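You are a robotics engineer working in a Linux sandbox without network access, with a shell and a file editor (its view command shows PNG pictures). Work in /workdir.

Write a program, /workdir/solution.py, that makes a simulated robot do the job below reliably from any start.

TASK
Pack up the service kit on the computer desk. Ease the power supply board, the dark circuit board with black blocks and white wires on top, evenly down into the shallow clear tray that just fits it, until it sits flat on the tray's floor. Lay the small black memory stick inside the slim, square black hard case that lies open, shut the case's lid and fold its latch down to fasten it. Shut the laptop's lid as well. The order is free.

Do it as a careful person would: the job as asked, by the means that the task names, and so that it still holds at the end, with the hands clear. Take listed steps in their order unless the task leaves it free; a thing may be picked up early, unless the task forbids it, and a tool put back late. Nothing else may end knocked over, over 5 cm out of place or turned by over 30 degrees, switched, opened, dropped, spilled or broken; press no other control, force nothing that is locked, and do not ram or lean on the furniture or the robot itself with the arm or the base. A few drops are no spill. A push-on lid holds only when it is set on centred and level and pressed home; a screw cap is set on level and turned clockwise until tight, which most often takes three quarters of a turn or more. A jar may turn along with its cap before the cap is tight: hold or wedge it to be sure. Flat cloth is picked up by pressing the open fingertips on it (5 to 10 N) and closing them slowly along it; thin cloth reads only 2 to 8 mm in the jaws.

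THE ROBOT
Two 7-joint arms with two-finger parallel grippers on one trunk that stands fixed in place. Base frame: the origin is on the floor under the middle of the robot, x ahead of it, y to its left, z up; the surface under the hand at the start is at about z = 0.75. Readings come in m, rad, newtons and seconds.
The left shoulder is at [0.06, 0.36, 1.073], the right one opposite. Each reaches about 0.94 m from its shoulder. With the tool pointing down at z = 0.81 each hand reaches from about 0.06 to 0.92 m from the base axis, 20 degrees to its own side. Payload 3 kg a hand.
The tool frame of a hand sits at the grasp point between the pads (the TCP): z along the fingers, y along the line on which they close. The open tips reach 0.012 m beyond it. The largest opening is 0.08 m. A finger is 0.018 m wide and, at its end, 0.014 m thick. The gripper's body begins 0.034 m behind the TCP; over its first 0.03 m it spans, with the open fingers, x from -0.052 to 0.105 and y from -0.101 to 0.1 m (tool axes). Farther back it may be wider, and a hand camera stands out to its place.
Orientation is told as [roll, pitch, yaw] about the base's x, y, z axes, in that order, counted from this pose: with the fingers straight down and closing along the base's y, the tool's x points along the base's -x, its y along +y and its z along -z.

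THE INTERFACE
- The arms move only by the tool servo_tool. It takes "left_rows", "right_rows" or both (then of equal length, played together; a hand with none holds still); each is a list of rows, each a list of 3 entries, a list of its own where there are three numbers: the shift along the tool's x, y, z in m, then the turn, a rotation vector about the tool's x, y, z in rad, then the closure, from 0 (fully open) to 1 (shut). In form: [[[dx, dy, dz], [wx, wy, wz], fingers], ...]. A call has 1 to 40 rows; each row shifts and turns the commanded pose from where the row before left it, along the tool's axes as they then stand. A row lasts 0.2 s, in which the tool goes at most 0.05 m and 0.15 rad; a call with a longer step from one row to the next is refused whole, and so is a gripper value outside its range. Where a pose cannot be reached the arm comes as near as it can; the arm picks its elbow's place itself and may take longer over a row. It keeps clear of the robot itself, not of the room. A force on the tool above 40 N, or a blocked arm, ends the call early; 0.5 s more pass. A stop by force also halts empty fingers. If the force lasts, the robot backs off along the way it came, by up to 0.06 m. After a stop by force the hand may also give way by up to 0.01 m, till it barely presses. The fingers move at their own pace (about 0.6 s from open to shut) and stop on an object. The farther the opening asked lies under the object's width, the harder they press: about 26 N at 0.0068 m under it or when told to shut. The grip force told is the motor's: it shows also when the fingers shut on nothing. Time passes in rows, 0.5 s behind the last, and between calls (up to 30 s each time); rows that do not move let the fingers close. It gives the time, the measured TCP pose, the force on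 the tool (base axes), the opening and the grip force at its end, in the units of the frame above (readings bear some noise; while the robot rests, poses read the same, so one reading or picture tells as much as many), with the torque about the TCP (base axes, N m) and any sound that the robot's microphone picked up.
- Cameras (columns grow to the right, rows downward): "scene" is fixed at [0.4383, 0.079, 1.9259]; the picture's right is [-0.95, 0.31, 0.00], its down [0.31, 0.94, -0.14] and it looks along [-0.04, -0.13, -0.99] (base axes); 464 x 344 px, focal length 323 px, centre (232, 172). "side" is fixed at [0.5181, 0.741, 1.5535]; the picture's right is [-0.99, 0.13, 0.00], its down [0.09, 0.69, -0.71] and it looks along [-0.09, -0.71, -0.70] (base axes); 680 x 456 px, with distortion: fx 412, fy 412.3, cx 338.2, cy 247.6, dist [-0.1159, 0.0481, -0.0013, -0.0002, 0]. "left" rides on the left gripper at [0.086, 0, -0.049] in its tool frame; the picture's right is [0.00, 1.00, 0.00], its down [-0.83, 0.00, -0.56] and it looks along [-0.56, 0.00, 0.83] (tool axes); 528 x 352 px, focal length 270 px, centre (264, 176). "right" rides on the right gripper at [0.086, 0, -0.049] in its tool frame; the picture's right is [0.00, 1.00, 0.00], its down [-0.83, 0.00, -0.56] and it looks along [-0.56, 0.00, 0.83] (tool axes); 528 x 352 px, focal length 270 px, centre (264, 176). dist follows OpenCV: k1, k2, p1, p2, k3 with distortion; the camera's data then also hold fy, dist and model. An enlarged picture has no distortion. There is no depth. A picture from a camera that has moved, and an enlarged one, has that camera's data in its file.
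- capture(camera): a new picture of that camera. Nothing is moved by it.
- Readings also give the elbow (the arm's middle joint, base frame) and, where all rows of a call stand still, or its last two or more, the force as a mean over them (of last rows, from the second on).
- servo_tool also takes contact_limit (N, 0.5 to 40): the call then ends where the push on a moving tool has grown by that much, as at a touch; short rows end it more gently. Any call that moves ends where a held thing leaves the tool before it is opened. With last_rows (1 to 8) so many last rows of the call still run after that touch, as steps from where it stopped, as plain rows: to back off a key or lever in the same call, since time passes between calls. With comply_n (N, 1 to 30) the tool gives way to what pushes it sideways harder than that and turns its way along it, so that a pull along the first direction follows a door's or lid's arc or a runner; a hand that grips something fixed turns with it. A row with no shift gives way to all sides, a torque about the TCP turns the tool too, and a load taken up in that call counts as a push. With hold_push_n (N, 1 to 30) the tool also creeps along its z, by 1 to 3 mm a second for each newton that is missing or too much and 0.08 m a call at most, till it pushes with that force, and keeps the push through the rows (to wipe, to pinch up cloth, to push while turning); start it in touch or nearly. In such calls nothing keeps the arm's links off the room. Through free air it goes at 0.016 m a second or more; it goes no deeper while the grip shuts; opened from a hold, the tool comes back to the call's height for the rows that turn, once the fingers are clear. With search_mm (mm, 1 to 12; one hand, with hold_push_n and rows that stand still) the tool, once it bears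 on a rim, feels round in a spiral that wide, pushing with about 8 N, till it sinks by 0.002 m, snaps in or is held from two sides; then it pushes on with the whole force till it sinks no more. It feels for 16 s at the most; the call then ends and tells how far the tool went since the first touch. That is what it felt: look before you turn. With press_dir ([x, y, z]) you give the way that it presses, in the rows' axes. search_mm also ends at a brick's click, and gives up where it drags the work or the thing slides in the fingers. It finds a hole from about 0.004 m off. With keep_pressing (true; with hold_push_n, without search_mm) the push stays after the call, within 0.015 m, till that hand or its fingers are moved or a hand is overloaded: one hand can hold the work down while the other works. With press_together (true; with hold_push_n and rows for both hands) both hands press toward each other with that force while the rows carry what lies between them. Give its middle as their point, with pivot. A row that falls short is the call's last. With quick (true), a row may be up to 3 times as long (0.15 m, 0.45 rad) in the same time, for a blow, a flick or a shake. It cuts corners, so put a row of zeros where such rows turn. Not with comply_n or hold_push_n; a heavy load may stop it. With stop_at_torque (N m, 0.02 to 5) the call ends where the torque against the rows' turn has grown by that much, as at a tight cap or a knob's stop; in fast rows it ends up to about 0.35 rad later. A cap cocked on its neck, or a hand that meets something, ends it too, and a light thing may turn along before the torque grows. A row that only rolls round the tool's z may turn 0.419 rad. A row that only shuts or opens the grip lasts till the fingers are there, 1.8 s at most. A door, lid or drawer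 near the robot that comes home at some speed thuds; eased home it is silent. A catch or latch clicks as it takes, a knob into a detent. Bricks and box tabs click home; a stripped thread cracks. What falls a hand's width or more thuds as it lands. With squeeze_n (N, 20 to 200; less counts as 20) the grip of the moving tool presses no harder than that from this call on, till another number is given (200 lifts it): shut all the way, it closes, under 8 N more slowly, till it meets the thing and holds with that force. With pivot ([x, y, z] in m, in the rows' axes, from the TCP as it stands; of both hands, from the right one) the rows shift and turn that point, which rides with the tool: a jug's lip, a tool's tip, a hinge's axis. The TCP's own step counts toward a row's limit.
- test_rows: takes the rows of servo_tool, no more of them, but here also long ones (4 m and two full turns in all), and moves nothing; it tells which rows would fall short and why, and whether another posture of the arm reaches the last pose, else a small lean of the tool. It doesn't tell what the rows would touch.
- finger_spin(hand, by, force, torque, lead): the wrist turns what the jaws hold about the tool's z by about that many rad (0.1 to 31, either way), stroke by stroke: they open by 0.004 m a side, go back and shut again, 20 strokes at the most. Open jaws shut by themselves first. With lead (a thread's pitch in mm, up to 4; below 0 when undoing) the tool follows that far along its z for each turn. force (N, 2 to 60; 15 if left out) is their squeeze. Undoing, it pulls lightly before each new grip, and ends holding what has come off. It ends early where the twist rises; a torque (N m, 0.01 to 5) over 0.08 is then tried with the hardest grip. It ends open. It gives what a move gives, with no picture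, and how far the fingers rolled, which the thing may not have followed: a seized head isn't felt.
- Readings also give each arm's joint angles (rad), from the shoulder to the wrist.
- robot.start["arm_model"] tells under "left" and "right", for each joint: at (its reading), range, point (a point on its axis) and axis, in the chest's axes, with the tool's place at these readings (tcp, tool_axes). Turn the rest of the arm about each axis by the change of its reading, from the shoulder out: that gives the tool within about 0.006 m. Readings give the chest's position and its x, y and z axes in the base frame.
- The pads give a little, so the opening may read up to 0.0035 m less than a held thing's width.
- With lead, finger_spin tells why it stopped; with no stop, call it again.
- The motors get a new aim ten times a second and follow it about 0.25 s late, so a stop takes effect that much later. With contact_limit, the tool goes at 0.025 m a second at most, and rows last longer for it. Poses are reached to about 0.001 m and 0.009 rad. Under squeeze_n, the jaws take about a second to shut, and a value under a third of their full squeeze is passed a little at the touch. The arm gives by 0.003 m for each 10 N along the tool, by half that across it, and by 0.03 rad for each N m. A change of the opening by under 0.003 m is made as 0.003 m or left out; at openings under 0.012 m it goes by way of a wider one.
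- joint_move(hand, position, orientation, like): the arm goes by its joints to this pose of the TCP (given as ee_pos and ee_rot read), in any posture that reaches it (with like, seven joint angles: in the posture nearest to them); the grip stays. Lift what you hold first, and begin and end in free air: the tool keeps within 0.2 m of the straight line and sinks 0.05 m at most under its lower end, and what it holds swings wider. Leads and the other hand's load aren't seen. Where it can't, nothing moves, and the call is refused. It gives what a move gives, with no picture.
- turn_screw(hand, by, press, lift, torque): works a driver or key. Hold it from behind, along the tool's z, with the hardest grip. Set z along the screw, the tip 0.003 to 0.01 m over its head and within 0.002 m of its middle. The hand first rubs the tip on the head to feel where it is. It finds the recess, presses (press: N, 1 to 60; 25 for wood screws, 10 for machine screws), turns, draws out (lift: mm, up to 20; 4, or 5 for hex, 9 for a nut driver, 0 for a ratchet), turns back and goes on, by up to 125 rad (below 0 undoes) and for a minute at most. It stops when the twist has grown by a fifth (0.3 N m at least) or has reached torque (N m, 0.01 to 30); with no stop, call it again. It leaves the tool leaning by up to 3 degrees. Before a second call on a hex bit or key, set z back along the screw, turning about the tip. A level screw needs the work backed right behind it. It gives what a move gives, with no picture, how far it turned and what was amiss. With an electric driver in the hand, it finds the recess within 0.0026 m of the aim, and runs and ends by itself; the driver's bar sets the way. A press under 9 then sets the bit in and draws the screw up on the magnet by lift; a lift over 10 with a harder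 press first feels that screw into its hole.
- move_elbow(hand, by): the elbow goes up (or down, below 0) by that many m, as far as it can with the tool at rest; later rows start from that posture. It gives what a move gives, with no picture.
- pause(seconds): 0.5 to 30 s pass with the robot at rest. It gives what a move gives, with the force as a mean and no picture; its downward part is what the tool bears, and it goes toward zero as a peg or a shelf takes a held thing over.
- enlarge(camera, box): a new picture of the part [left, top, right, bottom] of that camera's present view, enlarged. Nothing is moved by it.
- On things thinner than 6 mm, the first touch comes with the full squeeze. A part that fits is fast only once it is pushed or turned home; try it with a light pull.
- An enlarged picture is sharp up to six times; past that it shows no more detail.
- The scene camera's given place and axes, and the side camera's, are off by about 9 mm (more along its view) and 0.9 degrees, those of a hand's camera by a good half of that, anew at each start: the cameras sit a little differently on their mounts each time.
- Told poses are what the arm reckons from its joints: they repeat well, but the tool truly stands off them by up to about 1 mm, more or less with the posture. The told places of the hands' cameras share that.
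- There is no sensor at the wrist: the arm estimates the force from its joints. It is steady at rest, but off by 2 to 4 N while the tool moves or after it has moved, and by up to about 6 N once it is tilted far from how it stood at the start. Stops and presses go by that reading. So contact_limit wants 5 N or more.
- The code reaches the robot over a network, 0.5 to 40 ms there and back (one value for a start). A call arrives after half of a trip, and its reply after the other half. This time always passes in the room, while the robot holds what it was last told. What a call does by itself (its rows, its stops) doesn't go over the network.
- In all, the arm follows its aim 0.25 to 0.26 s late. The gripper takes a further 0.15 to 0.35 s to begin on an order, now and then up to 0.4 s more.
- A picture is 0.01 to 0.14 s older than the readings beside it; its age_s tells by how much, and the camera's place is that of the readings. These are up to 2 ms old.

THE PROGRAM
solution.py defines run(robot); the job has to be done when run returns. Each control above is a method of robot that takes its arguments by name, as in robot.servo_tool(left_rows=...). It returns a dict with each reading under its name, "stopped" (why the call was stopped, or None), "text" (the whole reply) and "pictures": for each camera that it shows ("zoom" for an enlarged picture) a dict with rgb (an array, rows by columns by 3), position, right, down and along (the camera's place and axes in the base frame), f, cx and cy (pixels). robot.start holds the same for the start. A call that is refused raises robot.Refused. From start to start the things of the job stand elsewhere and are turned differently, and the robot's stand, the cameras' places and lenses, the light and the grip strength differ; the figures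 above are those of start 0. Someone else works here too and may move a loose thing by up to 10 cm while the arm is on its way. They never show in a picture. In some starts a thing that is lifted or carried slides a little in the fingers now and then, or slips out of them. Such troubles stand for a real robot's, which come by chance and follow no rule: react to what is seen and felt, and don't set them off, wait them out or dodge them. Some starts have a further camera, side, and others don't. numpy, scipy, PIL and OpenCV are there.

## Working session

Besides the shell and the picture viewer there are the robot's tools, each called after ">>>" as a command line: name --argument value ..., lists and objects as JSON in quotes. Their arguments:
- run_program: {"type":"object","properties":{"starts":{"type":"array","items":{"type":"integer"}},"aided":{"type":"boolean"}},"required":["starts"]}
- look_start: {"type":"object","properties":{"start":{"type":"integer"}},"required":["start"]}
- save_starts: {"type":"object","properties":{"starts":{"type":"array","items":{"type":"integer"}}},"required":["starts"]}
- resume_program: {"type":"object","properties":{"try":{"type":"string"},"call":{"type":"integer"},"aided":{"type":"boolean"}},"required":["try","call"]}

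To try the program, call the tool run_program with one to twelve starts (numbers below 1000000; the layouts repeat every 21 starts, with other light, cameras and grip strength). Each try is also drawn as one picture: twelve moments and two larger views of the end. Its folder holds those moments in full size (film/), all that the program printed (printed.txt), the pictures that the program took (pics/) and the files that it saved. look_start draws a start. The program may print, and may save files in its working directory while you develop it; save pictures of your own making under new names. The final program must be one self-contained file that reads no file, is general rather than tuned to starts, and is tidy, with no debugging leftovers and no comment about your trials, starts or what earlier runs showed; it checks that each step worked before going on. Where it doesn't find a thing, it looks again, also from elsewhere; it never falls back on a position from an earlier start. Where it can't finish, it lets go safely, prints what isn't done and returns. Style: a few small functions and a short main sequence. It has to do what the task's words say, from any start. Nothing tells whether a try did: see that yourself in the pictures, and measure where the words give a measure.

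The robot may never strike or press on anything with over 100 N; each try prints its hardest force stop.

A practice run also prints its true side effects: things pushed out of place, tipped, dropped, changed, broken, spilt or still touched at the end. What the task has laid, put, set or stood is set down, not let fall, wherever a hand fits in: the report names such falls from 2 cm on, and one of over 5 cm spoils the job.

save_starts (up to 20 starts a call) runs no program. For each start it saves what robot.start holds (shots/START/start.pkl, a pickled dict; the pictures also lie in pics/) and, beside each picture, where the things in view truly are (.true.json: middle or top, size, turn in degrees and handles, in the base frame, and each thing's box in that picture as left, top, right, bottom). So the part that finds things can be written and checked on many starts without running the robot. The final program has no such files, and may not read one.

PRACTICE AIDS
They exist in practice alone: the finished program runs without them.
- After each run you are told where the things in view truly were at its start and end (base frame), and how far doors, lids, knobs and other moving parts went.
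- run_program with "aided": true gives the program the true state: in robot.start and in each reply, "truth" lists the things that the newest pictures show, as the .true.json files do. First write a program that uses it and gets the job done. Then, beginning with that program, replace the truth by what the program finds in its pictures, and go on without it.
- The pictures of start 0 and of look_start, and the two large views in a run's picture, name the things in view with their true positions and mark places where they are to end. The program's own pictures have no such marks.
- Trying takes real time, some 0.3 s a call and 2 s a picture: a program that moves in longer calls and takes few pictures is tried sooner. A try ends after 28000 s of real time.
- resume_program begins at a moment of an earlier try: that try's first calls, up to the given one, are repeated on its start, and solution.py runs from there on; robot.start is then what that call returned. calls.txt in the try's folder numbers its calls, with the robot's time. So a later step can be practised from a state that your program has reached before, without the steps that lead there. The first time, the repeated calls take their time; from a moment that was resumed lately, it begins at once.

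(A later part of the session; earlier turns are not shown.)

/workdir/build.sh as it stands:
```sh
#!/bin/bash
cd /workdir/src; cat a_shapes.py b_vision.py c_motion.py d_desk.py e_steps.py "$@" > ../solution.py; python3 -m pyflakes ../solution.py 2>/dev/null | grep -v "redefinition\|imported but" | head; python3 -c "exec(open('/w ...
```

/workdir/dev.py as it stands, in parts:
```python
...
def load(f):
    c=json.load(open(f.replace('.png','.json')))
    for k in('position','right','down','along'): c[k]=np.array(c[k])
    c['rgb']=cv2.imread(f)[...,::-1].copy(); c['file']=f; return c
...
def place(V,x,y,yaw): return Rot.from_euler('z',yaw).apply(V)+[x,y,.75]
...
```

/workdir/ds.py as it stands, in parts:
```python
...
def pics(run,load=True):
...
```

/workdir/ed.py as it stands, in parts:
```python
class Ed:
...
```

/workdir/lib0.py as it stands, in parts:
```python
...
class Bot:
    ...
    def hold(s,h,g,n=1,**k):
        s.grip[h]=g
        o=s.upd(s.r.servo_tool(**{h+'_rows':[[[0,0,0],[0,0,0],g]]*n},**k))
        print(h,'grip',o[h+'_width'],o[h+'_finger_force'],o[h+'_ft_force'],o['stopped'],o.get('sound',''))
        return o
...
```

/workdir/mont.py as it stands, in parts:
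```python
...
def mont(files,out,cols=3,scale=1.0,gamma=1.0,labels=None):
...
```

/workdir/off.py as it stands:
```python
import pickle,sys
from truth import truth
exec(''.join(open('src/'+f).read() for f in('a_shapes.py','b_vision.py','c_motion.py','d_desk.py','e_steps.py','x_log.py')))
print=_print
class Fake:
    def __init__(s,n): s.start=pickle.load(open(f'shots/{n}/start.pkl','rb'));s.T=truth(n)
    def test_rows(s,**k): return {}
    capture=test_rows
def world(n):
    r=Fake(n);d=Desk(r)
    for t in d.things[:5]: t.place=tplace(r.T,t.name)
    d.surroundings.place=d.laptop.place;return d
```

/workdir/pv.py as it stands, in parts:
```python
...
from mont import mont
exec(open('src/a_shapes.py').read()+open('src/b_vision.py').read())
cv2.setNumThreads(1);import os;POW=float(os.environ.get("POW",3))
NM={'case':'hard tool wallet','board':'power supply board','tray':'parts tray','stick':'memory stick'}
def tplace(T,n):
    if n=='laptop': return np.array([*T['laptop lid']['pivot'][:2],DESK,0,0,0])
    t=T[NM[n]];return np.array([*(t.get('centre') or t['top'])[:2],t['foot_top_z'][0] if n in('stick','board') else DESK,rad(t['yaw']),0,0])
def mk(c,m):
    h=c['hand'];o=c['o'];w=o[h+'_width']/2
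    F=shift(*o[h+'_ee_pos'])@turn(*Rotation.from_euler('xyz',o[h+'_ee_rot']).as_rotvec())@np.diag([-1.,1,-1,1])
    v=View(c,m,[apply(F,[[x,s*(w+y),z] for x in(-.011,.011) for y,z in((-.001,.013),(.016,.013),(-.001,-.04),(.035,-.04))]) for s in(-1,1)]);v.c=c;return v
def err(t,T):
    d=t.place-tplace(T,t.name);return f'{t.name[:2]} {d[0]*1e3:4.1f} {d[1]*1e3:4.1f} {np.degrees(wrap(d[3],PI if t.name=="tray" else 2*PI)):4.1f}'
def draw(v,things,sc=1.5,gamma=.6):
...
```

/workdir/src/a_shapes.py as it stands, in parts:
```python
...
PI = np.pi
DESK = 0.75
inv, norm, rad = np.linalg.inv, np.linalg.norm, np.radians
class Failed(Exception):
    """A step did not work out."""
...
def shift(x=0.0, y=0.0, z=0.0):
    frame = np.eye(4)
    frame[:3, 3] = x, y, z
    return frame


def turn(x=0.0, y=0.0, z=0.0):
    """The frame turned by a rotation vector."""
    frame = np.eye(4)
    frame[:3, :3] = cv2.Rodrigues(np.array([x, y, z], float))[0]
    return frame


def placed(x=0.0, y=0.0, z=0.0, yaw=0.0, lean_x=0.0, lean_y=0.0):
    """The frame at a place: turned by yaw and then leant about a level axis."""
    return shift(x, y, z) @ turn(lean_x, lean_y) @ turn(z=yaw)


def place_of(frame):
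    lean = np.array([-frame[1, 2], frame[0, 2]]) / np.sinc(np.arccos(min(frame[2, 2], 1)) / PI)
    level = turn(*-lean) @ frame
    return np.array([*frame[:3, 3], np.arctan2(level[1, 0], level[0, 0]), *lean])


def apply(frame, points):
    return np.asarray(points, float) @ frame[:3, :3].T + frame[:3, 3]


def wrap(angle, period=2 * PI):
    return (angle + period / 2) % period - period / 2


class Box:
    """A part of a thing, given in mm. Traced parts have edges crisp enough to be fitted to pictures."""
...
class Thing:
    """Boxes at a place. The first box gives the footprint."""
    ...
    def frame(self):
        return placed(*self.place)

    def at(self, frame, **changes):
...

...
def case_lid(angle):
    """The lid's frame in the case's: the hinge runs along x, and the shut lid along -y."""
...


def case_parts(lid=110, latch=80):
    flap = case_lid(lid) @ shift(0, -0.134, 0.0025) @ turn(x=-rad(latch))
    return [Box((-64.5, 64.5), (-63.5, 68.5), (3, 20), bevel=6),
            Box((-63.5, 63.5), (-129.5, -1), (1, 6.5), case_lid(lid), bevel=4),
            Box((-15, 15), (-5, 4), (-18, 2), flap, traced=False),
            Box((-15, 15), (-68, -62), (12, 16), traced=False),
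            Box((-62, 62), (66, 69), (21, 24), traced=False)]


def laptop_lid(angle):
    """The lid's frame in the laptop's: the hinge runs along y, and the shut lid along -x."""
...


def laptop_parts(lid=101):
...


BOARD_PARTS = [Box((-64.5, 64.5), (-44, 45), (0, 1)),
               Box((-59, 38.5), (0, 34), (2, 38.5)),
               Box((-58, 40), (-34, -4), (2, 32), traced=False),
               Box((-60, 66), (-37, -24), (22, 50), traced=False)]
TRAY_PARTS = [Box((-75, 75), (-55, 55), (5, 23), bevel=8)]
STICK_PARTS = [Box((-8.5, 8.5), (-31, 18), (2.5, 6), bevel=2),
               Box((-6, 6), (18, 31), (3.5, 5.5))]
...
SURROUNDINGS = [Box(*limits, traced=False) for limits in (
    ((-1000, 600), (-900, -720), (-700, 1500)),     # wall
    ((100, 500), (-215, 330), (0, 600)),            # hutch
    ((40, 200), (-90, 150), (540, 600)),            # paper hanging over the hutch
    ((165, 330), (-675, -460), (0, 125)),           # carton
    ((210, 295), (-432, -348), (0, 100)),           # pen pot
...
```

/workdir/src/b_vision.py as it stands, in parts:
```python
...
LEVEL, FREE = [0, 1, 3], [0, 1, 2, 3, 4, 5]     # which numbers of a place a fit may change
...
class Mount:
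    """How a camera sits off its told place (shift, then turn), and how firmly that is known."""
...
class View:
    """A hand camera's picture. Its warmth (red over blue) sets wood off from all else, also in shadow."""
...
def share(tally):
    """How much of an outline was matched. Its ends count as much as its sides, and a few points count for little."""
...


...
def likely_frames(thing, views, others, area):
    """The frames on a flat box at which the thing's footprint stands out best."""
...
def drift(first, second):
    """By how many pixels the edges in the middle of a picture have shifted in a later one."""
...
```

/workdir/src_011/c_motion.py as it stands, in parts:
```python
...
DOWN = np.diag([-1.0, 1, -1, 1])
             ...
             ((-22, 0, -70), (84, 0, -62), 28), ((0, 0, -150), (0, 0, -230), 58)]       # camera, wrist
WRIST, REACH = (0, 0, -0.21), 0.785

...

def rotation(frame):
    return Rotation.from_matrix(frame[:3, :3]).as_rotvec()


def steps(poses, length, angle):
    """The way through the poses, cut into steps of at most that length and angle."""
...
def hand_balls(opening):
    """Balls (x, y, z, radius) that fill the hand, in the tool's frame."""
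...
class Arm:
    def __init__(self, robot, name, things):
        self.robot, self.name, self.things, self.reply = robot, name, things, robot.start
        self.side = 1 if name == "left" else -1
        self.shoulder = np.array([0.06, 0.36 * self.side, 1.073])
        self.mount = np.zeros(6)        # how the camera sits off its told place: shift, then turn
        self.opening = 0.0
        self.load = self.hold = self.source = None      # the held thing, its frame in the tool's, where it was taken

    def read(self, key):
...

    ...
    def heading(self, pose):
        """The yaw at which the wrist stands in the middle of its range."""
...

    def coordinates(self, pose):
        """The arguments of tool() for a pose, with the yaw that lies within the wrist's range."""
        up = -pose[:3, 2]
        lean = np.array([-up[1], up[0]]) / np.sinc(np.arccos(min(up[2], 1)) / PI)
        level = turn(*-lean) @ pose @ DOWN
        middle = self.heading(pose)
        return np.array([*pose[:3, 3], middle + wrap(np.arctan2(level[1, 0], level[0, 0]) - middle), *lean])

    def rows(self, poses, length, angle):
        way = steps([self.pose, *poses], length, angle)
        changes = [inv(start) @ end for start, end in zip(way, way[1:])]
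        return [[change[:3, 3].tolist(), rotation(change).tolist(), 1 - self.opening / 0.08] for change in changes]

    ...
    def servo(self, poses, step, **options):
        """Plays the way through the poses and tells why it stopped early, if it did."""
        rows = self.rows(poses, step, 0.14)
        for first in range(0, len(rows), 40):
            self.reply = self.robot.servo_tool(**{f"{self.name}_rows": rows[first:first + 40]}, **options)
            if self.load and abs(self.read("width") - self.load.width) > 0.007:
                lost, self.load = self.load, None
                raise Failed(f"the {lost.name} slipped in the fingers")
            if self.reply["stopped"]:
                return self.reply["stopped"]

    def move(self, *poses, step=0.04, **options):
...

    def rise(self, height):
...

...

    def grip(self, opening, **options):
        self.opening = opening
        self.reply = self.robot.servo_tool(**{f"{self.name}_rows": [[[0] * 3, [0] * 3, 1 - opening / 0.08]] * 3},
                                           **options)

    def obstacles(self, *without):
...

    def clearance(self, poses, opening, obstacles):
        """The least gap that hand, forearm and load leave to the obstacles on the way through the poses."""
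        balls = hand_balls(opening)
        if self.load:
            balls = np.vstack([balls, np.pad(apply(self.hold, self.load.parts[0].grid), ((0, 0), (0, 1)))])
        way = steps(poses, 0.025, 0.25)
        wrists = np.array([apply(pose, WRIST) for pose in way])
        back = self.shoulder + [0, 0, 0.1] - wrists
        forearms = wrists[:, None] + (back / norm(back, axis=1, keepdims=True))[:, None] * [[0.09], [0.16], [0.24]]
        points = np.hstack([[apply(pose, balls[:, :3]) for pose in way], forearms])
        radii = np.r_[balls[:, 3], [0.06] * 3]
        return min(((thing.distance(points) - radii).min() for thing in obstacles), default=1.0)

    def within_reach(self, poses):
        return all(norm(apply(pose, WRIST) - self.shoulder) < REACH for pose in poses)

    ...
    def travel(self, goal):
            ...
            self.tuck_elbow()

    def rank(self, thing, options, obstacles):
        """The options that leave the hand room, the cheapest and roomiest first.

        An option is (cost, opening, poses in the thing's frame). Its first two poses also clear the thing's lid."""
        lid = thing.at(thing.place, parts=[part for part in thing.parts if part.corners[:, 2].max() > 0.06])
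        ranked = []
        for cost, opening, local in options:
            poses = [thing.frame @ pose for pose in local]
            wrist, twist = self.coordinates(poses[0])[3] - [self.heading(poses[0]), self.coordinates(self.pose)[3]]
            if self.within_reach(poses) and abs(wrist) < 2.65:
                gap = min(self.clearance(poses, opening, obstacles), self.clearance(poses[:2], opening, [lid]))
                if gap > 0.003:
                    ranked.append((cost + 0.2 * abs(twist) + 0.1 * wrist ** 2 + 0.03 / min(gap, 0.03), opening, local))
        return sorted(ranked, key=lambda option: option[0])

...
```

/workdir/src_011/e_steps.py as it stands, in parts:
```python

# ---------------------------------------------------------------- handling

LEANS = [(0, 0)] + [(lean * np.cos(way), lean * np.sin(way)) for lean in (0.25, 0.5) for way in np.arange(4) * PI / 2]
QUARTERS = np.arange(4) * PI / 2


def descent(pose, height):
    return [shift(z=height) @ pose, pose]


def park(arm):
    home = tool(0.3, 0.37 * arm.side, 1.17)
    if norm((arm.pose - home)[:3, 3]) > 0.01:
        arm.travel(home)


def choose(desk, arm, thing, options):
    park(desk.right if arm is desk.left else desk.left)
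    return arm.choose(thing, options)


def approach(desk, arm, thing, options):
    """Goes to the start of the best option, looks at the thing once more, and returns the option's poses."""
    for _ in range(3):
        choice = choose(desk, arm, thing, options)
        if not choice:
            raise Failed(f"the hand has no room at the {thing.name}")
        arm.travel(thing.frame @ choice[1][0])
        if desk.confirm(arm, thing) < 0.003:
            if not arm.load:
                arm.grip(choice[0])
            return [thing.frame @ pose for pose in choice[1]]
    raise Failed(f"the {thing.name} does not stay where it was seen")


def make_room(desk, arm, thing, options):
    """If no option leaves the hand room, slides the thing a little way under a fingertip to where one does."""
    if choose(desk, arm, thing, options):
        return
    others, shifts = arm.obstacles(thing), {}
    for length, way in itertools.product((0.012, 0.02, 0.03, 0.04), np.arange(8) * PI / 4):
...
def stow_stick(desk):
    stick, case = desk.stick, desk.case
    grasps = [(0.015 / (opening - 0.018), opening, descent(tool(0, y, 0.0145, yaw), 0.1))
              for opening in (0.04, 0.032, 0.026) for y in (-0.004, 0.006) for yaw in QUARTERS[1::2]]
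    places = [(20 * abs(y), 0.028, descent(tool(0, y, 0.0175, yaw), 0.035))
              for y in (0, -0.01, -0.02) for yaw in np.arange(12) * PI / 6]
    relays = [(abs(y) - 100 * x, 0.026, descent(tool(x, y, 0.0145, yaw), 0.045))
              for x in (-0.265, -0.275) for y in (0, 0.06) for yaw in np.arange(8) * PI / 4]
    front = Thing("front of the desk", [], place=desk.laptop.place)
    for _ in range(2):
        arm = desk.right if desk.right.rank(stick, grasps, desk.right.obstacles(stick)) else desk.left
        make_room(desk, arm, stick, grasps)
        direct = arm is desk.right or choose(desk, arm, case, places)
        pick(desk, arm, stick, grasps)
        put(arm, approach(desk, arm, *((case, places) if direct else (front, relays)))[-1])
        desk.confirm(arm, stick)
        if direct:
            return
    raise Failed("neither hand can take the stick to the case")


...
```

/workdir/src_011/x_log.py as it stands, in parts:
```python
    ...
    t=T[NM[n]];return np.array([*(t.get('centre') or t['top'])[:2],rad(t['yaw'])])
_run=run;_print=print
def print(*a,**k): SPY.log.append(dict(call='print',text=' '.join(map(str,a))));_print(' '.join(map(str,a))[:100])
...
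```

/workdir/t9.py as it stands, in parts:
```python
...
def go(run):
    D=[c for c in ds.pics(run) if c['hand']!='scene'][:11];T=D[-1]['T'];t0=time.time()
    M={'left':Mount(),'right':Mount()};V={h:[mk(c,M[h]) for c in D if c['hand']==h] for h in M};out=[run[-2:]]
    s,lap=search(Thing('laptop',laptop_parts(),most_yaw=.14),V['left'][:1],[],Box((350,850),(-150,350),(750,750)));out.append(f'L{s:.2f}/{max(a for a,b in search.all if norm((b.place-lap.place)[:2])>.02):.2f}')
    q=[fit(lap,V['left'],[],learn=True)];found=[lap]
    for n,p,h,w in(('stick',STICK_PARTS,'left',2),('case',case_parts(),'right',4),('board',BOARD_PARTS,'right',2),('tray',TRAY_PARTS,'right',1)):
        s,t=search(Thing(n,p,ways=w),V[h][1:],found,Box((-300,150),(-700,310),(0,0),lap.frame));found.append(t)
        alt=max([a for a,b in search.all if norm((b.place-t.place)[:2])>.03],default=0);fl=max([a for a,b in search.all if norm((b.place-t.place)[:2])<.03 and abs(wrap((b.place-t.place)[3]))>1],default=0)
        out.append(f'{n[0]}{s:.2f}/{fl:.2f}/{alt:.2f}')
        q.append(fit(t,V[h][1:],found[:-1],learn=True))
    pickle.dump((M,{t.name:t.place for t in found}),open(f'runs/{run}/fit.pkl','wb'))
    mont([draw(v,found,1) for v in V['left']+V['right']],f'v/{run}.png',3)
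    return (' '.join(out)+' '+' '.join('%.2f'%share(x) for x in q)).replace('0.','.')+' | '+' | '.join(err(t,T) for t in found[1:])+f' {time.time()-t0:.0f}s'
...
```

```bash
cd /workdir && python3 - <<'E'
from ed import Ed
with Ed('c_motion.py') as e:
    e.span("WRIST, REACH =","def rotation",'''FINGER = [(x, y, z) for x in (-0.011, 0.011) for y, z in ((-0.001, 0.013), (0.016, 0.013), (0, -0.04), (0.035, -0.04))]
WRIST, REACH, UPPER_ARM, FOREARM = (0, 0, -0.21), 0.785, 0.327, 0.393


def tool(*place, **more):
    """A pose with the fingers down at a place."""
    return placed(*place, **more) @ DOWN


''')
    e("        self.mount = np.zeros(6)        # how the camera sits off its told place: shift, then turn\n        self.opening = 0.0\n","        self.mount, self.opening = Mount(), 0.0\n")
    e.span("        up = -pose[:3, 2]","    def rows(",'''        place, middle = place_of(pose @ DOWN), self.heading(pose)
        place[3] = middle + wrap(place[3] - middle)
        return place

    def arm_balls(self, pose):
        """Balls along the forearm and round the elbow, which stands over the line from shoulder to wrist."""
        wrist = apply(pose, WRIST)
        ahead = (wrist - self.shoulder) * [1, 1, 0]
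        length, height = norm(ahead) - 0.088, wrist[2] - self.shoulder[2]
        span = np.hypot(length, height)
        angle = np.arctan2(height, length) + np.arccos(
            np.clip((UPPER_ARM ** 2 + span ** 2 - FOREARM ** 2) / (2 * UPPER_ARM * span), -1, 1))
        elbow = self.shoulder + UPPER_ARM * (np.cos(angle) * ahead / norm(ahead) + [0, 0, np.sin(angle)])
        return np.c_[np.linspace(wrist, elbow, 5)[1:], [0.06, 0.06, 0.07, 0.14]]

    def look(self):
        self.reply = self.robot.pause(seconds=0.5)
        finger = apply(shift(y=self.read("width") / 2), FINGER)
        return View(self.robot.capture(camera=self.name)["pictures"][self.name], self.mount,
                    [apply(self.pose, finger * [1, side, 1]) for side in (-1, 1)])

''')
    e("""            if self.load and abs(self.read("width") - self.load.width) > 0.007:
                lost, self.load = self.load, None
                raise Failed(f"the {lost.name} slipped in the fingers")
""","""            if self.load:
                self.load.place = place_of(self.pose @ self.hold)
                if abs(self.read("width") - self.load.width) > 0.007:
                    lost, self.load = self.load, None
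                    raise Failed(f"the {lost.name} slipped out of the fingers")
""")
    e("    def grip(self",'''    def meets(self, height):
        """Whether the shut fingertips, feeling their way down, meet something at that height over the desk."""
        balls = hand_balls(0)
        lowest = (apply(self.pose, balls[:, :3])[:, 2] - balls[:, 3]).min()
        return abs(self.touch(shift(z=DESK + height - lowest) @ self.pose, force=8)) < 0.004

    def grip(self''')
    e.span("        way = steps(poses, 0.025, 0.25)","    def within_reach",'''        balls = np.vstack([np.r_[np.c_[apply(pose, balls[:, :3]), balls[:, 3]], self.arm_balls(pose)]
                           for pose in steps(poses, 0.025, 0.25)])
        return min(((thing.distance(balls[:, :3]) - balls[:, 3]).min() for thing in obstacles), default=1.0)

''')
    e("thing.at(thing.place, parts=","thing.at(thing.frame, parts=")
open('/workdir/src/d_desk.py','w').write('''

# ---------------------------------------------------------------- finding

CAMERA, SIGHT = np.array([0.086, 0, -0.049]), np.array([-0.56, 0, 0.828])
SIDES = [(-0.15, 0.08, 0), (-0.08, -0.42, 0)]       # the middles of the desk's two halves, in the laptop's frame
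SEEN = 0.56                                         # the least share of its outline that a thing has to show


def viewpoint(y, yaw, pitch, distance):
    """The tool's pose at which its camera looks at a point on the y axis."""
    return shift(y=y) @ turn(z=yaw) @ turn(y=pitch) @ DOWN @ shift(*-(CAMERA + distance * SIGHT))


class Desk:
    """What is known about the things, and the two arms that look at them."""

    def __init__(self, robot):
        self.laptop = Thing("laptop", laptop_parts(), most_yaw=0.14)
        self.case = Thing("case", OPEN_CASE, ways=4)
        self.tray = Thing("tray", TRAY_PARTS, spot=(0, 0, 0.004), covers=False)
        self.board = Thing("board", BOARD_PARTS, width=0.07, spot=(-0.009, 0.012, 0.038), ways=2)
        self.stick = Thing("stick", STICK_PARTS, width=0.018, spot=(0, -0.005, 0.009), ways=2)
        self.surroundings = Thing("surroundings", SURROUNDINGS, covers=False)
        self.things = [self.laptop, self.case, self.tray, self.board, self.stick, self.surroundings]
        self.arms = self.left, self.right = [Arm(robot, name, self.things) for name in ("left", "right")]

    def choose(self, arm, thing, options):
        (self.right if arm is self.left else self.left).park()
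        return arm.choose(thing, options)

    def tour(self, point, distance):
        """Pictures of a point on the desk from as many sides as the nearer hand can get to."""
        arm = self.left if point[1] > self.laptop.place[1] - 0.1 else self.right
        spot, views = Thing("spot", []).at(shift(*point[:2], DESK)), []
        middle = arm.heading(spot.frame)
        sense = 1 if arm.coordinates(arm.pose)[3] < middle else -1
        for yaw, aside in zip(middle + sense * np.linspace(-2.2, 2.2, 4), (0.17, -0.17) * 2):
            choice = self.choose(arm, spot, [
                (3 * abs(pitch - 0.35) + abs(more), 0, [viewpoint(aside * distance, yaw + more, pitch, distance)])
                for pitch in (-0.05, 0.15, 0.35, 0.55) for more in (-0.4, 0, 0.4)])
            if choice:
                arm.travel(spot.frame @ choice[1][0])
                views.append(arm.look())
        return views

    def locate(self, thing, views, area):
        """Looks for a thing in the pictures, takes its place from them and tells whether it was there."""
        others = self.left.obstacles(thing)
        frames = likely_frames(thing, views, others, area)
        if thing.place is not None:
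            frames.append(placed(*thing.place[:2], DESK, thing.place[3]))
        shapes = (OPEN_CASE, SHUT_CASE) if thing is self.case else (thing.parts,)
        best = max((thing.at(frame, parts=parts) for frame in frames for parts in shapes),
                   key=lambda guess: share(fit(guess, views, others)))
        free = best.at(best.frame)
        if thing is self.board and share(fit(free, views, others, FREE)) > SEEN and free.place[2] > DESK + 0.003:
            best = free
        if share(fit(best, views, others)) < SEEN:
            return False
        fit(best, views, others, learn=True)
        thing.place, thing.parts = best.place, best.parts
        return True

    def find(self, *things, side=0):
        """Finds things afresh: close by where they were last, failing that all over the desk, one side first."""
        near = [(things[0].place, distance) for distance in (0.28, 0.4) if things[0].place is not None]
        wide = [(apply(self.laptop.frame, SIDES[half]), distance) for distance in (0.46, 0.38) for half in (side, 1 - side)]
        for point, distance in near + wide:
            views = self.tour(point, distance)
            area = Box((-300, 200), (-700, 310), (0, 0), self.laptop.frame)
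            things = [thing for thing in things if not (views and self.locate(thing, views, area))]
            if not things:
                return
        raise Failed("found no " + " and no ".join(thing.name for thing in things))

    def survey(self):
        """Finds the laptop, which tells where the desk stands, and then the other things."""
        self.right.park()
        for y in (0.2, 0.05, 0.35):
            self.left.travel(tool(0.35, y, 1.17))
            if self.locate(self.laptop, [self.left.look()], Box((300, 900), (-250, 450), (0, 0), shift(z=DESK))):
                break
        else:
            raise Failed("found no laptop")
        for side, things in enumerate(((self.laptop, self.stick), (self.case, self.board, self.tray))):
            self.surroundings.place = self.laptop.place
            with contextlib.suppress(Failed):
                self.find(*things, side=side)

    def confirm(self, arm, thing):
        """Checks, as far as the hand's camera shows it, that a thing still stands where it was found."""
        seen = thing.at(thing.frame)
        hits, counts = fit(seen, [arm.look()], arm.obstacles(thing))
        if counts.min() >= 5:
            if np.prod(hits / counts) < 0.25 or norm((seen.place - thing.place)[:2]) > 0.007:
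                raise Failed(f"the {thing.name} is no longer where it was")
            thing.place = place_of(thing.frame @ placed(*place_of(inv(thing.frame) @ seen.frame) / 2))
''')
with Ed('c_motion.py') as e:
    e("    def rank(self",'''    def park(self):
        home = tool(0.35, 0.38 * self.side, 1.17)
        if norm((self.pose - home)[:3, 3]) > 0.01:
            self.travel(home)

    def rank(self''')
with Ed('a_shapes.py') as e:
    e("BOARD_PARTS = [","OPEN_CASE, SHUT_CASE = case_parts(110), case_parts(0)\nBOARD_PARTS = [")
    e("def case_parts(lid=110, latch=80):","def case_parts(lid):");e("-rad(latch)","-rad(80)")
open('/workdir/src/e_steps.py','w').write('''

# ---------------------------------------------------------------- handling

QUARTERS = np.arange(4) * PI / 2
LEANS = [(0, 0)] + [(lean * np.cos(way), lean * np.sin(way)) for lean in (0.25, 0.5) for way in QUARTERS]


def descent(pose, height):
    return [shift(z=height) @ pose, pose]


def approach(desk, arm, thing, options):
    """Goes to the start of the best option, looks at the thing once more, and returns the option's poses."""
    choice = desk.choose(arm, thing, options)
    if not choice:
        raise Failed(f"the hand has no room at the {thing.name}")
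    opening, poses = choice
    arm.travel(thing.frame @ poses[0])
    if thing is not desk.laptop:
        desk.confirm(arm, thing)
    if not arm.load:
        arm.grip(opening)
    return [thing.frame @ pose for pose in poses]


def make_room(desk, arm, thing, options):
    """If no option leaves the hand room, slides the thing a little way under a fingertip to where one does."""
    if desk.choose(arm, thing, options):
        return
    others, shifts = arm.obstacles(thing), {}
    for length, way in itertools.product((0.012, 0.02, 0.03, 0.04), np.arange(8) * PI / 4):
        offset = length * np.array([np.cos(way), np.sin(way), 0])
        moved = thing.at(shift(*offset) @ thing.frame)
        if all(other.distance(apply(moved.frame, thing.parts[0].grid)).min() > 0 for other in others):
            shifts.update({cost + 250 * length: offset for cost, _, _ in arm.rank(moved, options, others)})
    if not shifts:
        raise Failed(f"the hand has no room at the {thing.name}")
    slide = shift(*shifts[min(shifts)] @ thing.frame[:3, :3])
    presses = [(norm(lean), shift(z=0.012) @ tool(*thing.spot, yaw, *lean)) for yaw in QUARTERS for lean in LEANS[:5]]
    above, start, _ = approach(desk, arm, thing, [(4 * lean, 0, [*descent(pose, 0.1), slide @ pose])
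                                                  for lean, pose in presses])
    arm.move(above, shift(z=0.02) @ start)
    if abs(arm.touch(start)) < 0.005:
        arm.servo([shift(*shifts[min(shifts)]) @ arm.pose], 0.003, hold_push_n=6)
    arm.rise(0.1)
    desk.find(thing)


def pick(desk, arm, thing, options):
    """Grips a thing; returns the picture of it in the fingers."""
    above, grasp = approach(desk, arm, thing, options)
    arm.move(above, grasp @ shift(z=-0.04))
    desk.confirm(arm, thing)
    arm.servo([grasp], 0.003, contact_limit=6)
    if (arm.pose - grasp)[2, 3] > 0.003:
        raise Failed(f"the fingers met something on their way to the {thing.name}")
    arm.grip(0, squeeze_n=40)
    if abs(arm.read("width") - thing.width) > 0.005:
        raise Failed(f"the fingers missed the {thing.name}")
    arm.load, arm.hold, arm.source = thing, inv(grasp) @ thing.frame, grasp
    arm.hold[1, 3] = 0
    held = arm.look()
    arm.rise(0.015)
    return held


def put(arm, pose, tolerance):
    """Lowers the load till it bears, and lets go of it if it stands as low as it should."""
    arm.move(shift(z=(arm.pose - pose)[2, 3]) @ pose, shift(z=0.028) @ pose, step=0.015)
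    if not -0.005 < arm.touch(pose) < tolerance:
        raise Failed(f"the {arm.load.name} did not come to rest where it should")
    let_go(arm)


def let_go(arm):
    arm.load = None
    arm.grip(min(0.08, arm.read("width") + 0.007))
    arm.rise(0.1)


def recover(arm):
    """Takes a load back, sets down whatever is in the fingers, and lifts the hand clear."""
    with contextlib.suppress(Failed):
        if arm.load:
            arm.rise(max(0.005, 0.035 - (arm.pose - arm.source)[2, 3]))
            arm.travel(shift(z=0.035) @ arm.source)
    arm.load = None
    if arm.opening == 0 and arm.read("width") > 0.002:
        arm.touch(shift(z=DESK + 0.02 - arm.pose[2, 3]) @ arm.pose)
        let_go(arm)
    elif arm.pose[2, 3] < DESK + 0.1:
        arm.rise(0.1)


# ---------------------------------------------------------------- the steps

def lids_cross(desk):
    """Whether the case's open lid stands in the way of the laptop's."""
    sweep = desk.laptop.at(desk.laptop.frame, parts=[laptop_parts(angle)[1] for angle in range(0, 101, 5)])
    return desk.case.place is not None and any(
        sweep.distance(apply(desk.case.frame, part.grid)).min() < 0.005 for part in desk.case.parts)


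def shut_laptop(desk):
    laptop, arm = desk.laptop, desk.left
    arcs = [[tool(*apply(laptop_lid(angle), [-0.192 - 0.0003 * angle, y, 0.022]), lean_y=-0.45)
             for angle in np.linspace(103.5, 4, 11)] for y in (0, 0.05, 0.1)]
    options = [(arc[0][1, 3], 0, [shift(z=0.045) @ arc[0], *arc]) for arc in arcs]
    above, hook, *arc = approach(desk, arm, laptop, options)
    arm.move(above, hook, contact_limit=8)
    arm.move(*arc, step=0.012)
    if not arm.meets(0.029):
        raise Failed("the laptop's lid does not lie on its base")
    arm.rise(0.15)
    laptop.parts = laptop_parts(0)


def stow_stick(desk):
    stick, case = desk.stick, desk.case
    grasps = [(0.015 / (opening - 0.018), opening, descent(tool(0, y, 0.0145, yaw), 0.1))
              for opening in (0.04, 0.032, 0.026) for y in (-0.004, 0.006) for yaw in QUARTERS[1::2]]
    places = [(20 * abs(y), 0.028, descent(tool(0, y, 0.0175, yaw), 0.035))
              for y in (0, -0.01, -0.02) for yaw in np.arange(12) * PI / 6]
    relays = [(abs(y) - 100 * x, 0.026, descent(tool(x, y, 0.0145, yaw), 0.045))
              for x in (-0.265, -0.275) for y in (0, 0.06) for yaw in np.arange(8) * PI / 4]
    desk.find(case)
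    if case.parts is not OPEN_CASE:
        raise Failed("the case does not lie open")
    for _ in range(2):
        desk.find(stick)
        arm = desk.right if desk.right.rank(stick, grasps, desk.right.obstacles(stick)) else desk.left
        make_room(desk, arm, stick, grasps)
        direct = arm is desk.right or desk.choose(arm, case, places)
        pick(desk, arm, stick, grasps)
        put(arm, approach(desk, arm, *((case, places) if direct else (front, relays)))[-1], 0.012)
        if direct:
            return
    raise Failed("neither hand can take the stick to the case")


def shut_case(desk):
    case, arm, options = desk.case, desk.right, []
    for x, yaw, lean in itertools.product((-0.04, 0.04), QUARTERS, LEANS):
        arc = [tool(*apply(case_lid(angle), [x, -0.11 - 0.0002 * angle, 0.022]), yaw, *lean)
               for angle in np.linspace(118, 5, 8)]
        options.append((4 * norm(lean), 0, [arc[0] @ shift(z=-0.05), *arc]))
    desk.find(case)
    above, behind, *arc = approach(desk, arm, case, options)
    arm.move(above, behind, contact_limit=6)
    arm.move(*arc, step=0.012)
    if not arm.meets(0.03):
        raise Failed("the case's lid does not lie on its rim")
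    arm.rise(0.1)
    case.parts = SHUT_CASE


def fasten_latch(desk):
    case, arm = desk.case, desk.right
    stroke = (-0.079, 0.12), (-0.079, 0.05), (-0.079, 0.017), (-0.072, 0.017)
    options = [(cost, 0, [tool(0, y - half, z, yaw) for y, z in stroke])
               for yaw, half, cost in zip(QUARTERS, (0.014, 0.007) * 2, (0, -1) * 2)]
    desk.find(case)
    above, over, down, home = approach(desk, arm, case, options)
    arm.move(above, over)
    arm.move(down, home, down, step=0.003)
    if "click" not in (arm.reply.get("heard") or ""):
        raise Failed("the latch did not click")
    arm.rise(0.1)


def seat_board(desk):
    board, tray, arm = desk.board, desk.tray, desk.right
    grasps = [(500 * z, 0.08, descent(tool(-0.009, 0, z, yaw), 0.1)) for yaw in (0, PI) for z in (0.034, 0.037)]

    def places(grasp):
        return [(0, 0.08, descent(shift(z=0.004) @ turn(z=yaw) @ grasp, 0.035)) for yaw in (0, PI)]

    def check_hold():
        if drift(held, arm.look()) > 5:
            raise Failed("the board slid in the fingers")

    desk.find(tray)
    desk.find(board)
    make_room(desk, arm, tray, places(grasps[0][2][1]))
    make_room(desk, arm, board, grasps)
    held = pick(desk, arm, board, grasps)
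    check_hold()
    seat = approach(desk, arm, tray, places(inv(arm.hold)))[-1]
    check_hold()
    put(arm, seat, 0.005)
    desk.find(board, tray)
    if (abs(apply(inv(tray.frame) @ board.frame, board.parts[0].corners)) > (0.076, 0.056, 0.012)).any():
        raise Failed("the board does not sit flat in the tray")


def attempt(desk, step):
    """Tries a step a few times, leaving the hands free after each failure; tells whether it worked."""
    for _ in range(4):
        try:
            step(desk)
            return True
        except (Failed, desk.left.robot.Refused) as trouble:
            print(f"{step.__name__}: {trouble}")
            for arm in desk.arms:
                recover(arm)
    return False


def run(robot):
    desk = Desk(robot)
    waits_for = {shut_laptop: None, stow_stick: None, shut_case: stow_stick, seat_board: None, fasten_latch: shut_case}
    if attempt(desk, Desk.survey):
        if lids_cross(desk):
            waits_for[shut_laptop] = shut_case
        for step in list(waits_for) * 3:
            if step in waits_for and waits_for[step] not in waits_for and attempt(desk, step):
                del waits_for[step]
    for arm in desk.arms:
        with contextlib.suppress(Failed):
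            arm.park()
    for step in waits_for:
        print("Not done:", step.__name__.replace("_", " the "))
''')
with Ed('e_steps.py') as e:
    e("    if thing is not desk.laptop:\n","    if thing in (desk.case, desk.board, desk.stick):\n")
    e("    desk.find(case)\n    if case.parts is not",'    front = Thing("front of the desk", [], place=desk.laptop.place)\n    desk.find(case)\n    if case.parts is not')
with Ed('x_log.py') as e:
    e.span("def tplace","_run=run",'''def tplace(T,n):
    if n=='laptop': return np.array([*T['laptop lid']['pivot'][:2],DESK,0,0,0])
    t=T[NM[n]];return np.array([*(t.get('centre') or t['top'])[:2],DESK,rad(t['yaw']),0,0])
_fit=fit
def fit(t,views,others,loose=LEVEL,learn=False):
    p=t.place.copy();r=_fit(t,views,others,loose,learn);who=sys._getframe(1).f_code.co_name
    if who!='<lambda>' and 'SPY' in globals(): SPY.log.append(dict(call='fit',who=who,name=t.name,before=p,place=t.place.copy(),tally=r,views=len(views),learn=learn,loose=len(loose),mount=views[0].mount.offset.copy(),firm=views[0].mount.firmness.copy(),shut=t.parts is SHUT_CASE,T=dict(SPY.T),others={o.name:(o.place.copy(),o.parts[1%len(o.parts)].corners[:,2].max()<.05) for o in others}))
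    return r
''')
E
sed -i 's/case_parts()/case_parts(110)/' t9.py; ./build.sh x_log.py
cat > offplan.py <<'E'
# kinematic dry run of the planner
exec(open('off.py').read())
from multiprocessing import Pool
def setp(a,p):
    a.reply=dict(a.reply);a.reply[a.name+'_ee_pos']=p[:3,3].tolist();a.reply[a.name+'_ee_rot']=Rotation.from_matrix((p@DOWN)[:3,:3]).as_euler('xyz').tolist()
    if a.load: a.load.place=place_of(a.pose@a.hold)
def servo(a,poses,step,**k):
    if 'hold_push_n' in k: t=sys._getframe(1).f_locals['thing'];d=(poses[-1]-a.pose)[:2,3];t.place[:2]+=d;OUT.append(f'drag {t.name} {norm(d)*1e3:.0f}')
    if a.load:
        for p,q in zip([a.pose,*poses],poses):
            if (q@a.hold)[2,3]>DESK+.05: HIGH[a.load.name]=HIGH.get(a.load.name,0)+norm((p-q)[:3,3])
    setp(a,poses[-1]);a.reply['heard']='click'
def touch(a,p,force=6): setp(a,p);return 0
def grip(a,o,**k):
    a.opening=o;a.reply=dict(a.reply);a.reply[a.name+'_width']=o
    if 'squeeze_n' in k: t=sys._getframe(1).f_locals['thing'];a.reply[a.name+'_width']=t.width;OUT.append(a.name[0]+':'+t.name)
Arm.servo=servo;Arm.touch=touch;Arm.grip=grip;Arm.tuck_elbow=lambda a:None;Arm.look=lambda a:1;drift=lambda a,b:0
def locate(d,t,v,area):
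    NV.append(len(v))
    if t.place is None: t.place=t.true
    return True
Desk.locate=locate;Desk.confirm=lambda *a,**k:0
def print(*a): OUT.append(' '.join(map(str,a)))
def go(n):
    global OUT,Desk,NV,HIGH;OUT=[];NV=[];HIGH={};d=world(n%21);D=Desk;Desk=lambda r:d;Desk.survey=D.survey;t0=time.time()
    if n>20: shuffle(d,n)
    for t in d.things: t.true=t.place;t.place=None
    try: _run(None)
    except Exception as e: OUT.append('CRASH '+traceback.format_exc()[-400:])
    Desk=D
    return f'{n} {time.time()-t0:.0f}s '+''.join(map(str,NV))[:20]+' '+' | '.join(x for x in dict.fromkeys(OUT) if x!='r:board')+''.join(f' high {k} {v:.2f}' for k,v in HIGH.items())
def shuffle(d,n):
    g=np.random.default_rng(n);o=d.laptop.place
    while True:
        for t in (d.case,d.tray,d.board): t.place=o+[g.uniform(-.24,.05 if t is not d.tray else .11),g.uniform(-.64 if t is not d.case else -.5,-.255),0,g.uniform(-PI,PI),0,0]
        if all(min(x.distance(apply(t.frame,p.grid)).min() for p in t.parts for x in d.things if x is not t)>.015 and norm(t.place[:2]-[.06,-.36])<.77 for t in (d.case,d.tray,d.board)): break
    while True:
        d.stick.place=o+[g.uniform(-.285,-.12),g.uniform(0,.295),0,g.uniform(-PI,PI),0,0]
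        if min(x.distance(apply(d.stick.frame,p.grid)+[0,0,.008]).min() for p in d.stick.parts for x in d.things if x is not d.stick)>.006: break
if __name__=='__main__':
    for r in Pool(2).map(go,eval(sys.argv[1]),1): _print(r)
E
sed -i 's/^    capture=test_rows/    capture=test_rows;Refused=KeyboardInterrupt/' off.py; OMP_NUM_THREADS=1 timeout 560 python3 offplan.py "range(21)"
```

```text
889 ../solution.py
0 12s 133444444444444 l:stick | drag tray 20
1 14s 1334444444444444 drag stick 20 | l:stick | drag tray 20
2 23s 13344444444334 l:stick high stick 0.88
3 9s 13344444444444 l:stick
4 10s 13344444444444 l:stick
5 12s 133444444444444 r:stick | drag board 30
6 13s 133444444444444 drag stick 20 | l:stick
7 11s 133444444444444 l:stick | r:stick
8 13s 133444444444444 l:stick | r:stick
9 12s 133444444424444 r:stick | drag board 20
10 22s 13344444444444 r:stick high stick 0.74
11 12s 13344444444444 l:stick
12 11s 13344444444444 r:stick
13 20s 13344444444444 r:stick high stick 0.80
14 16s 133444444443444 drag stick 20 | l:stick
15 19s 13344444444444 l:stick high stick 0.76
16 11s 13344444444444 r:stick
17 16s 1334444444344444 l:stick | r:stick | drag tray 20
18 12s 13344444444444 l:stick
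19 25s 13344444444444 l:stick high stick 0.77
20 16s 133444444444444 drag stick 30 | l:stick
```

```bash
cd /workdir && sed -i 's/near = \[(things\[0\].place, distance) for distance in (0.28, 0.4) if things\[0\].place/near = [(things[-1].place, distance) for distance in (0.28, 0.4) if things[-1].place/' src/d_desk.py && ./build.sh x_log.py && cat > top.py <<'E'
def top(d,paths=()):
    im=np.full((300,520,3),255,np.uint8);o=d.laptop.place
    U=lambda P:np.int32(np.c_[180-(P[:,1]-o[1])*450,110-(P[:,0]-o[0])*450])
    cv2.rectangle(im,*map(tuple,U(np.array([[o[0]-.3,o[1]+.31],[o[0]+.35,o[1]-.7]])).tolist()),(150,200,255),-1)
    for t,c in zip(d.things,[(90,90,90),(0,0,0),(255,100,0),(0,150,0),(0,0,255),(200,0,200)]):
        for p in t.parts: cv2.polylines(im,[cv2.convexHull(U(apply(t.frame,p.corners)))],True,c,2 if p.corners[:,2].max()>.1 and t is d.case else 1)
    for P in paths:
        cv2.polylines(im,[U(np.array([p[:3,3] for p in P]))],False,(0,0,200),1)
        for p in P: cv2.polylines(im,[U(apply(p,[[0,-.1,0],[0,.1,0],[0,0,0],[.105,0,0]]))],False,(200,200,0),1)
    return im
if __name__=='__main__':
    exec(open('off.py').read());from mont import mont
    N=eval(sys.argv[1]);mont([top(world(n)) for n in N],'v/a.png',3,labels=N)
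E
python3 top.py "[2,10,13,15,19,7]"
```

```text
889 ../solution.py
```

View /workdir/v/a.png

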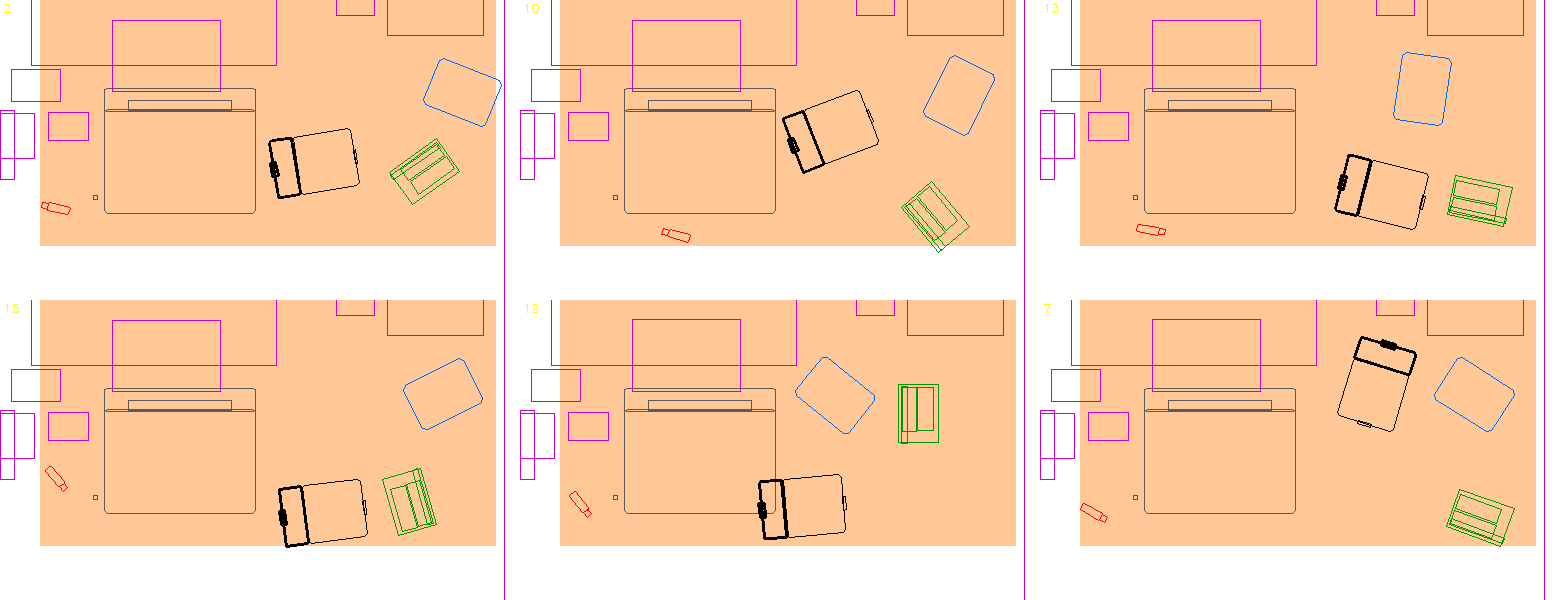

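>>> run_program --starts '[100,101]'

```text
start 100: the program ran to its end; ended at 423 s after 331 calls; force stops 0; side effects: none; picture: runs/012_start100/film.png
truly, at the start (base frame, m): power supply board middle [0.728, -0.221, 0.774], turned 112.0 degrees; parts tray top [0.699, -0.447, 0.754], turned 63.0 degrees; memory stick middle [0.422, 0.271, 0.754], turned -36.0 degrees; hard tool wallet middle [0.48, -0.222, 0.761], turned 130.0 degrees; hard tool wallet lid middle [0.408, -0.282, 0.834], turned to 110.0 degrees (shut 0.0, open 110.0); hard tool wallet latch middle [0.387, -0.3, 0.905], turned to 80.0 degrees (shut 0.0, open 80.0); laptop lid middle [0.72, 0.15, 0.887], turned to 101.0 degrees (shut 0.0, open 125.0); sheet of notes middle [0.805, 0.181, 1.334], its own corners [[0.741, 0.286, 1.3], [0.741, 0.076, 1.3], [0.882, 0.076, 1.341], [0.882, 0.286, 1.341]], 92% lying open; oil bottle middle [0.84, 0.25, 1.176], turned -90.0 degrees; black cable pouch middle [0.898, 0.093, 1.178], turned -90.0 degrees; small glue bottle middle [0.82, 0.322, 1.156], turned -90.0 degrees; black box file middle [0.915, -0.015, 1.216], turned -90.0 degrees; lacquer can middle [0.825, 0.032, 1.449], turned -140.0 degrees; cream box middle [0.88, 0.11, 0.981], turned -90.0 degrees; washer tin middle [0.84, 0.29, 0.976], turned -90.0 degrees; small speaker middle [0.91, -0.014, 1.021], turned -90.0 degrees
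truly, at the end (base frame, m): power supply board middle [0.701, -0.446, 0.778], turned 63.0 degrees; parts tray top [0.699, -0.447, 0.754], turned 63.0 degrees; memory stick middle [0.485, -0.216, 0.758], turned 101.0 degrees; hard tool wallet middle [0.478, -0.222, 0.761], turned 131.0 degrees; hard tool wallet lid middle [0.477, -0.224, 0.776], turned to -0.0 degrees (shut 0.0, open 110.0); hard tool wallet latch middle [0.531, -0.178, 0.768], turned to 0.1 degrees (shut 0.0, open 80.0); laptop lid middle [0.584, 0.15, 0.775], turned to -0.0 degrees (shut 0.0, open 125.0); small white cap middle [0.505, 0.338, 0.757], turned -90.0 degrees; yellow ruler middle [0.495, 0.378, 0.751], turned -80.0 degrees
truly, parts that move: hard tool wallet lid turns from 0 (shut) to 110 (open) degrees: 110 at the start, -0 to 110 on the way, -0 at the end; hard tool wallet latch turns from 0 (shut) to 80 (open) degrees: 80 at the start, 0.1 to 80 on the way, 0.1 at the end; laptop lid turns from 0 (shut) to 125 (open) degrees: 101 at the start, -0 to 101 on the way, -0 at the end; laptop power button slides from 0 (shut) to 2 (open) mm: -0 at the start, -0 to 0.2 on the way, 0.2 at the end

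start 101: the program ran to its end; ended at 670 s after 532 calls; force stops 0; side effects: none; picture: runs/012_start101/film.png
truly, at the start (base frame, m): power supply board middle [0.551, -0.348, 0.774], turned -136.0 degrees; parts tray top [0.803, -0.471, 0.754], turned -118.0 degrees; memory stick middle [0.564, 0.44, 0.754], turned 116.0 degrees; hard tool wallet middle [0.742, -0.25, 0.761], turned 9.0 degrees; hard tool wallet lid middle [0.727, -0.158, 0.834], turned to 110.0 degrees (shut 0.0, open 110.0); hard tool wallet latch middle [0.723, -0.131, 0.905], turned to 80.0 degrees (shut 0.0, open 80.0); laptop lid middle [0.77, 0.15, 0.887], turned to 101.0 degrees (shut 0.0, open 125.0); sheet of notes middle [0.855, 0.181, 1.334], its own corners [[0.791, 0.286, 1.3], [0.791, 0.076, 1.3], [0.932, 0.076, 1.341], [0.932, 0.286, 1.341]], 92% lying open; oil bottle middle [0.89, 0.25, 1.176], turned -90.0 degrees
truly, at the end (base frame, m): power supply board middle [0.804, -0.454, 0.778], turned -117.0 degrees; parts tray top [0.804, -0.453, 0.754], turned -117.0 degrees; memory stick middle [0.742, -0.246, 0.758], turned 9.0 degrees; hard tool wallet middle [0.743, -0.249, 0.761], turned 9.0 degrees; hard tool wallet lid middle [0.742, -0.247, 0.776], turned to -0.0 degrees (shut 0.0, open 110.0); hard tool wallet latch middle [0.754, -0.317, 0.768], turned to 0.1 degrees (shut 0.0, open 80.0); laptop lid middle [0.635, 0.15, 0.775], turned to -0.0 degrees (shut 0.0, open 125.0)
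truly, parts that move: hard tool wallet lid turns from 0 (shut) to 110 (open) degrees: 110 at the start, -0 to 110 on the way, -0 at the end; hard tool wallet latch turns from 0 (shut) to 80 (open) degrees: 80 at the start, 0.1 to 80 on the way, 0.1 at the end; laptop lid turns from 0 (shut) to 125 (open) degrees: 101 at the start, -0 to 101 on the way, -0 at the end; laptop power button slides from 0 (shut) to 2 (open) mm: -0 at the start, -0 to 0.2 on the way, 0.2 at the end
fasten_latch: the latch did not click
fasten_latch: the latch did not click
fasten_latch: the latch did not click
fasten_latch: the latch did not click
```

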